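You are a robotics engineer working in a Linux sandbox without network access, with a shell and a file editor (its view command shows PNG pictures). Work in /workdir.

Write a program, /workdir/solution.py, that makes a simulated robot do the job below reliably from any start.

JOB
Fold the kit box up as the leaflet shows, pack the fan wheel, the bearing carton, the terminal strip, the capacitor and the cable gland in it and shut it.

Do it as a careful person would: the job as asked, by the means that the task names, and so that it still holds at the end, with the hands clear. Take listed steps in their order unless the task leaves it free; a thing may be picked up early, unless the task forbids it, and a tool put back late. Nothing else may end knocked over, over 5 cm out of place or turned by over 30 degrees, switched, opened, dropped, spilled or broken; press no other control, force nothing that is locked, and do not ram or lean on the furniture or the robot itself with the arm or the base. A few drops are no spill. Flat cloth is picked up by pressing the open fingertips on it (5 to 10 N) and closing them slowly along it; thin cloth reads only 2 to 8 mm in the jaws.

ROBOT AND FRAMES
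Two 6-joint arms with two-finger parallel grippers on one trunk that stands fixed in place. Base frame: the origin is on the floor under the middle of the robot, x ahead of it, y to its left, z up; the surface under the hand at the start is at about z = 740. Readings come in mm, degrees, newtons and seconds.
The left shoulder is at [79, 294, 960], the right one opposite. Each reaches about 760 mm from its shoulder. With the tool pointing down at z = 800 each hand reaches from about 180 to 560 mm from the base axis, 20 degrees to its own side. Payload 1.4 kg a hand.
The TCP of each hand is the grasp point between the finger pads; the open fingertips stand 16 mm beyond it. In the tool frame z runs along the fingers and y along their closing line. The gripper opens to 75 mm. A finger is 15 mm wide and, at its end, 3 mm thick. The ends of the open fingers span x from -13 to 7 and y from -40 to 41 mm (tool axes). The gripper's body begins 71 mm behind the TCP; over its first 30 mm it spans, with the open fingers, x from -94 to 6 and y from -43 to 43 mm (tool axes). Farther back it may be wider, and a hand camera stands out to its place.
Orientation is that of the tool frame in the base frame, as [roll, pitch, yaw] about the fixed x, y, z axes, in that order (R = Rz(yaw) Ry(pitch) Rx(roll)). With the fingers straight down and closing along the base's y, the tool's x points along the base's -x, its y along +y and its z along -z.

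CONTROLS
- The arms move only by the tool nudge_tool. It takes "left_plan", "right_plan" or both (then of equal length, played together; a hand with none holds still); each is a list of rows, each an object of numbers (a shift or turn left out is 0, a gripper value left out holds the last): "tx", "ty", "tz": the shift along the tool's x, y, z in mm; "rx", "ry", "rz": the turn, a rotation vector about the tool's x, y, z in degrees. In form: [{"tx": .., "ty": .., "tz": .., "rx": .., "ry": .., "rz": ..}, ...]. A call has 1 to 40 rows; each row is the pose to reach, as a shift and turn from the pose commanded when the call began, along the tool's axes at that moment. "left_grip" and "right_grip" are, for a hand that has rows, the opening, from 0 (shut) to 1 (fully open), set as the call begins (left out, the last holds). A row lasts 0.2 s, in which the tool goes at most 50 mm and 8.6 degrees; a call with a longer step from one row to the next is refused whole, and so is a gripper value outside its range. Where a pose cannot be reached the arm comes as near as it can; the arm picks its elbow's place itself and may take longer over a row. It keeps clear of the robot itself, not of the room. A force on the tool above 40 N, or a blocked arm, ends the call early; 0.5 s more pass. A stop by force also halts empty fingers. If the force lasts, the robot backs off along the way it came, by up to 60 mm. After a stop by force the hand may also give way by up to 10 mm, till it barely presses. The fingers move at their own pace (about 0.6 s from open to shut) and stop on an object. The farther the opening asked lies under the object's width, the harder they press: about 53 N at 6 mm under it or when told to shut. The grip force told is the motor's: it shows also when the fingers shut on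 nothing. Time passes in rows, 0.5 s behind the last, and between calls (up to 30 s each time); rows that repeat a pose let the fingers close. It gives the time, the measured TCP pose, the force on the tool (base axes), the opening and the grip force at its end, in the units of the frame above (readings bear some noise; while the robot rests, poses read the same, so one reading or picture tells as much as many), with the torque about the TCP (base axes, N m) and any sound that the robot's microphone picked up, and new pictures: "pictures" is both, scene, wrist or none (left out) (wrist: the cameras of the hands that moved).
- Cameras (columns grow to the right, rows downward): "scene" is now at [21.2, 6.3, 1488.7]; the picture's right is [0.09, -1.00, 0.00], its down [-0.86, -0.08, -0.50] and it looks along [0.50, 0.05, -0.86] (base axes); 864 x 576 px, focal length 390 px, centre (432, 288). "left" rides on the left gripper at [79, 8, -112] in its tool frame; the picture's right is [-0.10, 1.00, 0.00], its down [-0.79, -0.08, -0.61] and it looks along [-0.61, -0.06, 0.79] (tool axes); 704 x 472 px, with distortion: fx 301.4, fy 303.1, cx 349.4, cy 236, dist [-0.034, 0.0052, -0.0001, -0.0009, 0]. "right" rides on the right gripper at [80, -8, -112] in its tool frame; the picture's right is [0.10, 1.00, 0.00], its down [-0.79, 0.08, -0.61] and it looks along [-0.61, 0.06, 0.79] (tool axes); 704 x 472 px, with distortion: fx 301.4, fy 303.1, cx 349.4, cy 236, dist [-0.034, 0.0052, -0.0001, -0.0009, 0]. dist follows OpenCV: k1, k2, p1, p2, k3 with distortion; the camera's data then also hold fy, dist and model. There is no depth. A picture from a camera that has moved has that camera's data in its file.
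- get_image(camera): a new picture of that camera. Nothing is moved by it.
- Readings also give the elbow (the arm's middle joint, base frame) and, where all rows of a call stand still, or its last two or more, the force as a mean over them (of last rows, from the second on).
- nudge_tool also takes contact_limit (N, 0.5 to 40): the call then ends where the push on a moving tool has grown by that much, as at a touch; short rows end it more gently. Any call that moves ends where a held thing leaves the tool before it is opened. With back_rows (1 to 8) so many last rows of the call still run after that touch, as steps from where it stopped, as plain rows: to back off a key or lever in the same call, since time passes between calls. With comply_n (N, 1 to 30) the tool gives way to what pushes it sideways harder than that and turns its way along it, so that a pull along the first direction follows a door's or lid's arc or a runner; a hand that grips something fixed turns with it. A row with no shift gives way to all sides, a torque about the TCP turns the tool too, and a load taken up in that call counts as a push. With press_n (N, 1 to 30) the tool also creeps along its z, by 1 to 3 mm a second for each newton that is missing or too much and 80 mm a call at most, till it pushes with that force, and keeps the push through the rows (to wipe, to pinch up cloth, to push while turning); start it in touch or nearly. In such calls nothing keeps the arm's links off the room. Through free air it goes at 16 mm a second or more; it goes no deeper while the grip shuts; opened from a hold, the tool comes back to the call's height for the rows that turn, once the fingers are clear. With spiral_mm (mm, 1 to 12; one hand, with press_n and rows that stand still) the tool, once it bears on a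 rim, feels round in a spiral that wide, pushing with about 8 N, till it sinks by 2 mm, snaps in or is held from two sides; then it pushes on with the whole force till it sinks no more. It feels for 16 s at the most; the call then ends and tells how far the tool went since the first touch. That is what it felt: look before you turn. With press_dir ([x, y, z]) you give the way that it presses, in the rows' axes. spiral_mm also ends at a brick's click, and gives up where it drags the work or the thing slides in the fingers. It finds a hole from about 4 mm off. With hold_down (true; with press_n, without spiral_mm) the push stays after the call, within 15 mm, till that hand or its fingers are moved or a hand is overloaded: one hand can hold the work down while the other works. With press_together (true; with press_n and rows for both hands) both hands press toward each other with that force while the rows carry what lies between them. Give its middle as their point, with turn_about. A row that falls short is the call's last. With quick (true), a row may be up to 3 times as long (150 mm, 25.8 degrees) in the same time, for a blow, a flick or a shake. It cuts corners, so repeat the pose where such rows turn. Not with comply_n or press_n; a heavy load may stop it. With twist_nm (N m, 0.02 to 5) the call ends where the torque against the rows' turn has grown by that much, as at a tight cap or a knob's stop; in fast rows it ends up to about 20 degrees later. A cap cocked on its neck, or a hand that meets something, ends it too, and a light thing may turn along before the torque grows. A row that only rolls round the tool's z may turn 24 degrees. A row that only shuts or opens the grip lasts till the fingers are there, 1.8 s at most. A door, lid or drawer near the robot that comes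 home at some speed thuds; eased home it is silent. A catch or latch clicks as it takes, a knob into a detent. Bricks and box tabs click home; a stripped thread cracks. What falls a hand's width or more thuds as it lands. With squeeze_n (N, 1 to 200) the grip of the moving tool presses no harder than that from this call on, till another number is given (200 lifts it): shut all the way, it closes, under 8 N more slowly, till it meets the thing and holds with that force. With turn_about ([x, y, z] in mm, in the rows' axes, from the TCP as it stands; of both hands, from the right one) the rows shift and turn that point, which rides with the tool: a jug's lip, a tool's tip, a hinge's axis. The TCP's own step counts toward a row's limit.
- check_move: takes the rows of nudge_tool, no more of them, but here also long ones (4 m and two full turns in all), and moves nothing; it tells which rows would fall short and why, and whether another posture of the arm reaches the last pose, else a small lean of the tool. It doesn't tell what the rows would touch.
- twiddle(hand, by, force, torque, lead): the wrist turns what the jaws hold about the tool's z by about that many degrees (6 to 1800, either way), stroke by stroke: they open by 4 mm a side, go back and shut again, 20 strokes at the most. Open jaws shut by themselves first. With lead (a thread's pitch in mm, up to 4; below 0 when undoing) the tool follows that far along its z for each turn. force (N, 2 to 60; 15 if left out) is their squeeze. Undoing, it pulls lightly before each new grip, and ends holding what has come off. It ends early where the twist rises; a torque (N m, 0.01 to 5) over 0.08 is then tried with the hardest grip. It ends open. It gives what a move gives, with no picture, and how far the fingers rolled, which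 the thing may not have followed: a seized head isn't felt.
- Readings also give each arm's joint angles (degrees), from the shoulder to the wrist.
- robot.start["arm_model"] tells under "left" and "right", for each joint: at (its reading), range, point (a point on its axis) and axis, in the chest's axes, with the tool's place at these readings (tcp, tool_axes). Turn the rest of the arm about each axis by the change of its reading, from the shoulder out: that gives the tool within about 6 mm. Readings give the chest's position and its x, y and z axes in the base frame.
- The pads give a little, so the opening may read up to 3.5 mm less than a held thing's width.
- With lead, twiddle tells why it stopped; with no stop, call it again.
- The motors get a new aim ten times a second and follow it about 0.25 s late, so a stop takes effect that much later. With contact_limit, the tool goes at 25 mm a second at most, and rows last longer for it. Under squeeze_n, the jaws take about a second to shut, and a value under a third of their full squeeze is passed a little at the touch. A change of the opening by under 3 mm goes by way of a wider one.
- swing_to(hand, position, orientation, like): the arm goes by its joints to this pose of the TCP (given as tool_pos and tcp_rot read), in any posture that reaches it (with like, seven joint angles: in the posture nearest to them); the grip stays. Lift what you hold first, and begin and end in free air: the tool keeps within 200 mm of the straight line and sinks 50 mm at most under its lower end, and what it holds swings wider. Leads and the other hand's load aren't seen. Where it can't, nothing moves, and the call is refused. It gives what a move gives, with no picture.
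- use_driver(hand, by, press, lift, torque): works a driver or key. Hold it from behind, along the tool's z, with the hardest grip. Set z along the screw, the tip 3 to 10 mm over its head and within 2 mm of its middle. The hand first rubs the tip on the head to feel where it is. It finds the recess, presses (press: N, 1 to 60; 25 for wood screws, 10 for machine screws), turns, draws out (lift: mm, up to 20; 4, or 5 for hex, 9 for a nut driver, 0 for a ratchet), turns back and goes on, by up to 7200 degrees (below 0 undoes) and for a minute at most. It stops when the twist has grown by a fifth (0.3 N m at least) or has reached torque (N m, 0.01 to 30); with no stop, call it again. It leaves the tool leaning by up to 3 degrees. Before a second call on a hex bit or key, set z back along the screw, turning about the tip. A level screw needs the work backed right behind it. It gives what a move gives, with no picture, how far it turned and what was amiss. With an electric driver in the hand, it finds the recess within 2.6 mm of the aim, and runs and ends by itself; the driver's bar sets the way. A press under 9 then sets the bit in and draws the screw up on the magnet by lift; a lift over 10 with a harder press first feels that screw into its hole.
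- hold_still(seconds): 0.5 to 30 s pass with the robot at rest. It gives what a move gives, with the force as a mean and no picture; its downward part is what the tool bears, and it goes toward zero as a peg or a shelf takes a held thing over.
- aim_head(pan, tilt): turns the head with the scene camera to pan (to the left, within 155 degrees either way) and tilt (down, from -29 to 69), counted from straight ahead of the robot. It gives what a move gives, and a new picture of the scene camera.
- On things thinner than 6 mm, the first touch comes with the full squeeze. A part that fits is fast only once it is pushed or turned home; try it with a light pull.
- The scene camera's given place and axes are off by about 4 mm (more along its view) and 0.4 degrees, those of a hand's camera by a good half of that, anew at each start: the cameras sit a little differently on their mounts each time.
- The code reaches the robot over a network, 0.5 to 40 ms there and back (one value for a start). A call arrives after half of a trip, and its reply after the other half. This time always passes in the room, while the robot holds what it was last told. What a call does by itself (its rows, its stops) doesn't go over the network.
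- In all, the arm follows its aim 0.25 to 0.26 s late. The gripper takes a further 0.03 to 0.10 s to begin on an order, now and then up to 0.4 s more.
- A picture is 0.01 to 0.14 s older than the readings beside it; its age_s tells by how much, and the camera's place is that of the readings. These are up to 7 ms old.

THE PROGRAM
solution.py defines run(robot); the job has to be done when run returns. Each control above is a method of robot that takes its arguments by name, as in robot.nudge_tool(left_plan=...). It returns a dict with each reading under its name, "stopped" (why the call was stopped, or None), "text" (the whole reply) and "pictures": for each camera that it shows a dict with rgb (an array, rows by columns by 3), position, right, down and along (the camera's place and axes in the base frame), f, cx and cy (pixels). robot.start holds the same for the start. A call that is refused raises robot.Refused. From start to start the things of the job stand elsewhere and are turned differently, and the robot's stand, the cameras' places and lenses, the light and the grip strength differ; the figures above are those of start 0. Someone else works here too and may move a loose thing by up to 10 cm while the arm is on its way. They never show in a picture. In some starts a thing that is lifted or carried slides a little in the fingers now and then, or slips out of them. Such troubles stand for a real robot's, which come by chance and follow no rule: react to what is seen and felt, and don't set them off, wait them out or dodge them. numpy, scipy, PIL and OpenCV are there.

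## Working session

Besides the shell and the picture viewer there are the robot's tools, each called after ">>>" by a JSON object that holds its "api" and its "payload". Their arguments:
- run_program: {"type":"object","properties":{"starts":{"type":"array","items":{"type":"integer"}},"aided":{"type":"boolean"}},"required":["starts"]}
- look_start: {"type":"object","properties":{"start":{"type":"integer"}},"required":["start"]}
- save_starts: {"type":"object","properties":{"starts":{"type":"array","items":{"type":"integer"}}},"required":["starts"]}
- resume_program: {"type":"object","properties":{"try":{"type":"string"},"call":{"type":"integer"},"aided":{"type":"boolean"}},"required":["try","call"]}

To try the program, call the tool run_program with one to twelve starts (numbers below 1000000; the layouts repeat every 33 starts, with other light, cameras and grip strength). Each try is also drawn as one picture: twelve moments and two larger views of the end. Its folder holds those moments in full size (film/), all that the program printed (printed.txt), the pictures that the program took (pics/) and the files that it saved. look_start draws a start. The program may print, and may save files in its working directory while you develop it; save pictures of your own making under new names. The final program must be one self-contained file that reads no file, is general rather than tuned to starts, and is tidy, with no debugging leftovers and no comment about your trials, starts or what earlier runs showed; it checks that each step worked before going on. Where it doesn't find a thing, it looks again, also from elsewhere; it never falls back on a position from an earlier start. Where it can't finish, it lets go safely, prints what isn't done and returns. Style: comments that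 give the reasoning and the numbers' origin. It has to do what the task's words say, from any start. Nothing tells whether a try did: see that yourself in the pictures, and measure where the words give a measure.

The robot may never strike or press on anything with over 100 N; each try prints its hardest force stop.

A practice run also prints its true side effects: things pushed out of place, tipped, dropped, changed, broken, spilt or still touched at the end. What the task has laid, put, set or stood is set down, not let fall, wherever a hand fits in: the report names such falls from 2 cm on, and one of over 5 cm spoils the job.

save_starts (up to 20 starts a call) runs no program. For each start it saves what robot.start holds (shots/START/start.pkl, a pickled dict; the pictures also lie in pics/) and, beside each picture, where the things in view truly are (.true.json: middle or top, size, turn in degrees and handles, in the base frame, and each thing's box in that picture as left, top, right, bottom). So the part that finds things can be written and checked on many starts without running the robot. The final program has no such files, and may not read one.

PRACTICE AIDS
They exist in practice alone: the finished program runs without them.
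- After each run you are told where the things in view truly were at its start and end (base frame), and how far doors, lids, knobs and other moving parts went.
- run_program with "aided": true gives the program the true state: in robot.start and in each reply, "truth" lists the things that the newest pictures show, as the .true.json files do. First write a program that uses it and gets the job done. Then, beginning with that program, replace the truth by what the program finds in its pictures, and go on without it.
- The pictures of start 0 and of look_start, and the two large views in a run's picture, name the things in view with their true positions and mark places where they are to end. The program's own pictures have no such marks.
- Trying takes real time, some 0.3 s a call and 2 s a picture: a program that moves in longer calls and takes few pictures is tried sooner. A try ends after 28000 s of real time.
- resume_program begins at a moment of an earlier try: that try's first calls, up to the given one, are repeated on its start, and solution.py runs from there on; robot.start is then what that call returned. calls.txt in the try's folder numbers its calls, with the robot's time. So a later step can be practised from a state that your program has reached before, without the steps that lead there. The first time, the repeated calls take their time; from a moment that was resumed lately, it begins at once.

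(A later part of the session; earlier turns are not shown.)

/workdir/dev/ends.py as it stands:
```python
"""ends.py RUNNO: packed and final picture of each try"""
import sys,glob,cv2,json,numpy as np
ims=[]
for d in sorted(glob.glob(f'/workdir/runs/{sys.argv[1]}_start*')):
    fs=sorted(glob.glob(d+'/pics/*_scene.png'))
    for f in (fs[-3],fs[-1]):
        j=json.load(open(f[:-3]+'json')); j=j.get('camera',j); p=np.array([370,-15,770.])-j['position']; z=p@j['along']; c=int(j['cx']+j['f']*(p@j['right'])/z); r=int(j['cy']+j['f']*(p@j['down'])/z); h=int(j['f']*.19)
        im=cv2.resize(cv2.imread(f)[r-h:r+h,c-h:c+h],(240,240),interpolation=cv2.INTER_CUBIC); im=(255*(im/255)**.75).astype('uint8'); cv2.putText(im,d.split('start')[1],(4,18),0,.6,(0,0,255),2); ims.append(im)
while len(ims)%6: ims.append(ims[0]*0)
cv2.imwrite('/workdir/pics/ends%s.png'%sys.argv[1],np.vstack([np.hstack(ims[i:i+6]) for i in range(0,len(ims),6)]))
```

```bash
cd /workdir && python dev/ends.py 116; sed -n 1010,1225p dev/kit.py
```

```text
    return np.array([np.roll(image, shift, (0, 1)) for shift in shifts])


def greyish(colour):
    """Whether a patch has little of the capacitor's white, the fan's black or the carton's blue."""
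    light = colour.mean(2)
    return ((light > 0.22).mean() < 0.15 and (light < -1).mean() < 0.2
            and (colour[..., 2] - colour[..., 0] > BLUE).mean() < 0.15)


def distance_to(mask):
    """For each cell of the map, mm to the nearest cell of the mask."""
    return MAP_CELL * cv2.distanceTransform((~mask).astype("uint8"), cv2.DIST_L2, 5)


class Table:
    """The table's top up to its edges and to the leaflet's foot, as the first pictures show it."""

    def __init__(self, view, box):
        smooth = blurred(np.nan_to_num(view.mapped(view.colour), nan=-2), 2.5)
        slope = np.sqrt(sum(np.gradient(smooth, axis=axis) ** 2 for axis in (0, 1)).mean(2))
        even = grown((slope < 0.012) & (abs(smooth.mean(2)) < 0.45)
                     & (abs(smooth[..., 0] - smooth[..., 2]) < 0.14), -4)
        blank = paint([cell_of(outline) for outline in box.outlines()]) > 0
        count, labels = cv2.connectedComponents(even.astype("uint8"))
        # The floor may be of the table's colour, but it does not lie beside the blank's middle.
        beside = np.bincount(labels[grown(blank, 20) & even & (abs(MAP_X - 450) < 130)],
                             minlength=count)
        bare = grown(np.isin(labels, np.nonzero(beside > 0.1 * beside.sum())[0]), 6)
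        self.top = binary_fill_holes(grown(grown(bare | grown(blank, 2), 8), -8))
        # With the bays filled that parts near an edge leave, for looking and for the far edge.
        self.wide = distance_to(distance_to(self.top) > 60) > 60
        self.wide |= (paint([np.argwhere(self.top)]) > 0) & (MAP_X < 480)
        beyond = ~self.wide & (MAP_X > 520)
        self.far = np.where(beyond, MAP_X, MAP_X.max()).min(0)
        self.near = np.median(np.where(self.top, MAP_X, MAP_X.max()).min(0)[abs(MAP_Y[0]) < 420])

    def spare(self, points):
        """How much farther from the robot the points could lie before they meet the leaflet."""
        return (np.interp(points[:, 1], MAP_Y[0], self.far) - points[:, 0]).min()


class Part:
    """A thing to pack: its size, its berth in the box, and where it was seen last."""

    def __init__(self, name, size, is_round, berth):
        self.name, self.size, self.round = name, np.array(size, float), is_round
        self.berth = berth                  # u and v in the box, where it lies along v
        self.place, self.yaw = None, 0.0

    @property
    def radius(self):
        return self.size[0] / 2 if self.round else np.hypot(*self.size[:2]) / 2

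    def away(self, place):
        """How far a place is from where the part was last."""
        return np.inf if self.place is None else np.linalg.norm(place - self.place)

    def corners(self, place, yaw, heights):
        angles = np.arange(0, 360, 30) if self.round else np.arange(45, 360, 90)
        flat = np.c_[cos(angles), sin(angles)] * self.size[:2] * (0.5 if self.round else 0.5 ** 0.5)
        return apply(on_table(*place[:2], yaw), [[*p, z] for p in flat for z in heights])

    def width(self, facing):
        """Its width between the fingers of a hand with the camera towards `facing`."""
        return self.size[0 if abs(sin(facing - self.yaw)) > 0.7 else 1]

    def skin(self):
        """Points round its top edge."""
        corners = self.corners(self.place, self.yaw, self.size[2:])
        return np.concatenate(np.linspace(corners, np.roll(corners, 1, 0), 7))

    def cells(self, colour):
        """The cells of a map with this part's colour; the bounds lie midway to the next thing's."""
        red, green, blue = np.moveaxis(colour, 2, 0)
        light = colour.mean(2)
        if self.name == "bearing carton":
            return blue - red > BLUE
        if self.name == "terminal strip":
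            redness = red - green - 0.8 * (green - blue)        # 0 on the table and on card
            return (redness > 0.08) & (red - green > 0.2) & (blurred(light, 4) > -0.9)
        if self.name == "fan wheel":
            return (light < -0.7) & (abs(red - blue) < 0.3)
        printed = grown(grown(blue - red > BLUE, 6), -6)        # the carton's white letters
        if self.name == "cable gland":
            return (red - blue < 0.27) & (light > -0.75) & (light < 0.15) & ~printed
        return (light - surroundings(light) > 0.15) & (red - blue < 0.3) & (light > -0.1) & ~printed

    def find(self, view, region, box):
        """Looks for the part within a mask of the map and notes where it is; False if not seen."""
        searches = [self.blobs(view, region)]
        if self.name == "cable gland":
            card = paint([view.shadow(outline) for outline in box.outlines()]) > 0
            searches = [self.bores(view, region), self.patches(view, box),
                        self.lumps(view, region & ~grown(grown(card, 12), -12))]

        def worth(find):
            """Nobody moves a part by over 100 mm, so a find far off must be a very good one."""
            return find[0] - 0.15 * (150 < self.away(find[1]) < np.inf)

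        for search in searches:
            finds = [find for find in search if worth(find) > 0.55]
            if finds:
                _, place, yaw = max(finds, key=worth)
                self.place, self.yaw = place, yaw
                return True
        return False

    def blobs(self, view, region):
        """Patches of the part's colour, with how well each has the part's outline."""
        # Only the capacitor's top stands out.  Of the others the whole outline does, and seen
        # from any side the middle of that is the middle of the part.
        heights = np.array([0.9 if self.name == "capacitor" else 0, 1]) * self.size[2]
        colour = np.nan_to_num(view.mapped(view.colour, heights.mean()), nan=-3)
        mask = grown(grown(grown(self.cells(colour), 4), -6), 2)
        count, labels, boxes, middles = cv2.connectedComponentsWithStats(mask.astype("uint8"))
        for i in range(1, count):
            row, column = np.round(middles[i, ::-1]).astype(int)
            window = np.s_[max(row - 32, 0):row + 33, max(column - 32, 0):column + 33]
            blob, area = labels[window] == i, boxes[i, 4] * MAP_CELL ** 2 / self.size[:2].prod()
            if not (region[row, column] and 0.35 < area < 2.5 and blob.shape == (65, 65)):
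                continue
            place = MAP_ORIGIN + MAP_CELL * middles[i, ::-1]
            fine = cv2.resize(blob.astype("float32"), None, fx=4, fy=4) > 0.5
            yaws, fits = np.arange(0, 1 if self.round else 180, 2.0), []
            for yaw in yaws:
                outline = view.shadow(self.corners(place, yaw, heights), heights.mean())
                shape = paint([4 * (outline - [row - 32, column - 32]) + 1.5], fine.shape) > 0
                fits.append((shape & fine).sum() / (shape | fine).sum())
            # A part has table or card all round it.
            ring = colour[window][grown(blob, 7) & ~grown(blob, 4)]
            warm = ring[:, 0] - ring[:, 2]
            clear = ((warm > 0.3) | ((ring.mean(1) > -0.7) & (warm > -0.27))).mean()
            # Outlines fit by 0.8 on the table, but only by 0.6 in the shade of the box.
            expected = 0.12 * (self.away(place) < 20)
            yield max(fits) * min(clear / 0.85, 1) + expected, place, yaws[np.argmax(fits)]

    def bores(self, view, region):
        """The gland is as grey as the table, but its bore is a dark spot in a light grey ring."""
        colour = np.nan_to_num(view.mapped(view.colour, self.size[2]), nan=-3)
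        light, warm = blurred(colour.mean(2), 1.5), colour[..., 0] - colour[..., 2]
        rim = circle_round(light, 7.2).min(0)       # lines and corners have no light all round
        depth = (rim - light) * region * (abs(blurred(warm, 4)) < 0.2) * (rim > -0.75)
        for value, window, place in peaks(depth, 0.1):
            if greyish(colour[window]):
                yield 0.18 + value, place, 0.0      # a bore is over 0.45 deep, a spot under 0.3

    def patches(self, view, box):
        """Fallen on its side in the box, the gland is a grey patch of about 550 mm2 on the card."""
        colour = np.nan_to_num(view.mapped(view.colour, CARD + self.radius), nan=-3)
        mask = self.cells(colour) & grown(paint([cell_of(box.outlines()[0])]), 1)
        count, _, boxes, middles = cv2.connectedComponentsWithStats(
            grown(grown(mask, -3), 3).astype("uint8"))
        for i in range(1, count):
            misfit = abs(np.log(boxes[i, 4] * MAP_CELL ** 2 / 550))
            yield 1.2 - misfit, MAP_ORIGIN + MAP_CELL * middles[i, ::-1], 0.0

    def lumps(self, view, region):
        """On its side on the table, it shows only as a grey lump near where it was last."""
        colour = np.nan_to_num(view.mapped(view.colour), nan=-3)
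        odd = colour - surroundings(colour)
        odd = blurred(abs(odd.mean(2)) + 2 * abs(odd[..., 0] - odd[..., 2]), 4)
        lump = circle_round(odd, 5).min(0) - np.sort(circle_round(odd, 27), 0)[-2]
        grey = blurred(abs(colour[..., 0] - colour[..., 2]), 3) < 0.27
        for value, window, place in peaks(lump * region * grey, 0.1):
            if greyish(colour[window]):
                yield 0.5 + min(value, 0.3) - self.away(place) / 900, place, 0.0


def kit_parts():
    """In the order of packing.  The berths leave room for the fingers, the wings and the flap."""
    return [Part("fan wheel", (50, 50, 16), True, (-5, -64)),
            Part("bearing carton", (40, 40, 17), False, (-14, -6)),
            Part("terminal strip", (45, 29, 14), False, (-19, 52)),
            Part("capacitor", (47, 28, 18), False, (29, 48)),
            Part("cable gland", (27, 27, 23), True, (35, -8))]


# ---------------------------------------------------------------------------------- folding
# All aims are in the box frame.  A crease springs back to about half the angle that it was bent
# to (0.6 of it from 140 degrees on), so each is bent far beyond where it is to stay, and held
# there for some seconds.  The forces include 2 N for the friction in the joints.

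class Across:
    """Aims in the upright plane across a crease, with the fingers closing in that plane.

    `out` is the distance outward from the crease.  With a `lean` above 0 the fingers point
    outward, and so the hand lies inward.
    """

    def __init__(self, hand, point, outward):
        self.hand, self.point, self.outward = hand, np.r_[point[:2], 0.0], np.array(outward, float)
        along = np.cross(self.outward, UP)
        self.camera_side = along * np.sign(along @ hand.towards_shoulder(self.point))

    def closing(self, lean):
        return self.outward * cos(lean) + UP * sin(lean)

    def aim(self, out, z, lean=0, push=(0, 0), jaw=0, bearer=1):
        """Puts the outer finger there (the inner one for a jaw below 0), pushing outward and up.

        `bearer` tells where the push acts: 1 at this finger, -1 at the other, 0 between them.
        """
        half = self.closing(lean) * jaw / 2
        force = push[0] * self.outward + push[1] * UP
        return pointing(self.point + out * self.outward + z * UP - half,
                        self.outward * sin(lean) - UP * cos(lean), self.camera_side,
                        force, np.cross(bearer * half, force))

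    def under(self, angle, radius, lean, force):
        """Pushes square on the underside of a panel that stands at an angle."""
        return self.aim(radius * cos(angle) + CARD * sin(angle),
                        CARD / 2 + radius * sin(angle) - CARD * cos(angle), lean,
                        (-force * sin(angle), force * cos(angle)))

    @property
```

View /workdir/pics/ends116.png

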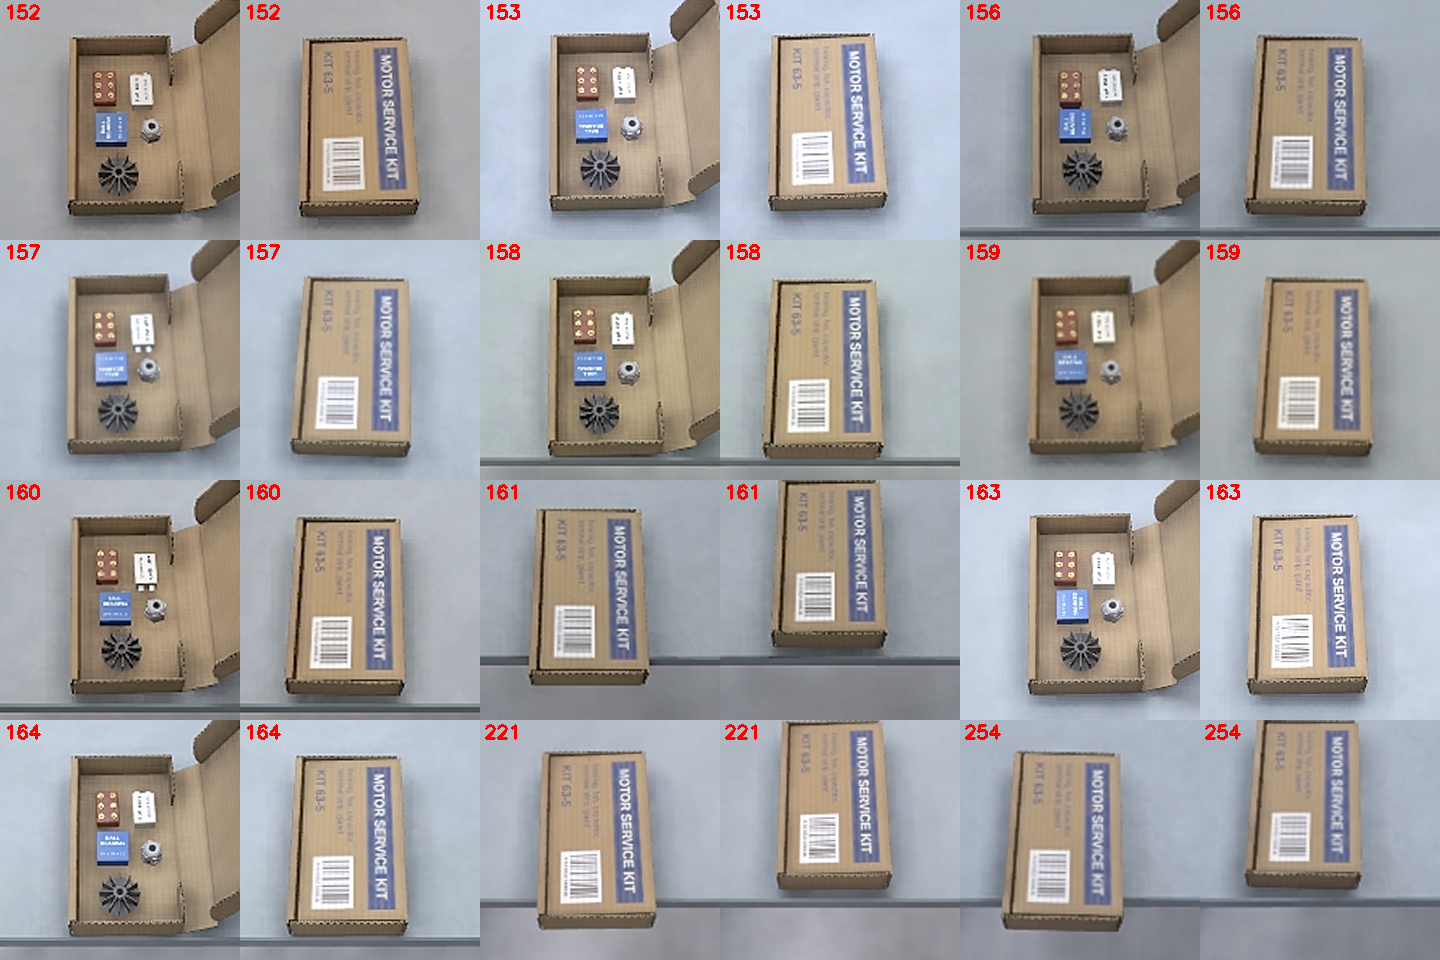

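```bash
cd /workdir && python - <<'EOF'
import glob,cv2,numpy as np
rows=[]
for s in (161,221,254):
    fs=sorted(glob.glob(f'runs/116_start{s}/pics/*_scene.png'))
    ims=[cv2.resize(cv2.imread(fs[i])[215:395,342:522],None,fx=2,fy=2,interpolation=cv2.INTER_CUBIC) for i in (-4,-1)]
    for im in ims: cv2.putText(im,str(s),(4,20),0,0.7,(0,0,255),2)
    rows.append(np.vstack(ims))
cv2.imwrite('pics/three116.png',np.hstack(rows))
EOF
cmp solution.py runs/116_start221/solution.py && echo same; python -m pyflakes solution.py; grep -n -i -E "open\(|pickle|truth|import os|import sys|start [0-9]|trial|debug|TODO" solution.py; awk 'length>100' solution.py | wc -l; grep -n "print(" solution.py
```

```text
same
0
1863:                print(f"{what}: {trouble}; looking again")
1951:        print(f"The {part.name} went into the box and lies nowhere else, but is hidden there.")
2072:    def footprint(self, part):
2085:                low, high = self.footprint(other)
2092:        low, high = self.footprint(part)
2097:        low, high = self.footprint(part)
2320:            print(f"Stopped: {trouble}.  Not done: {left_over}.")
2322:    print("The box is folded, packed and shut.")
python3.13: No module named pyflakes
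```

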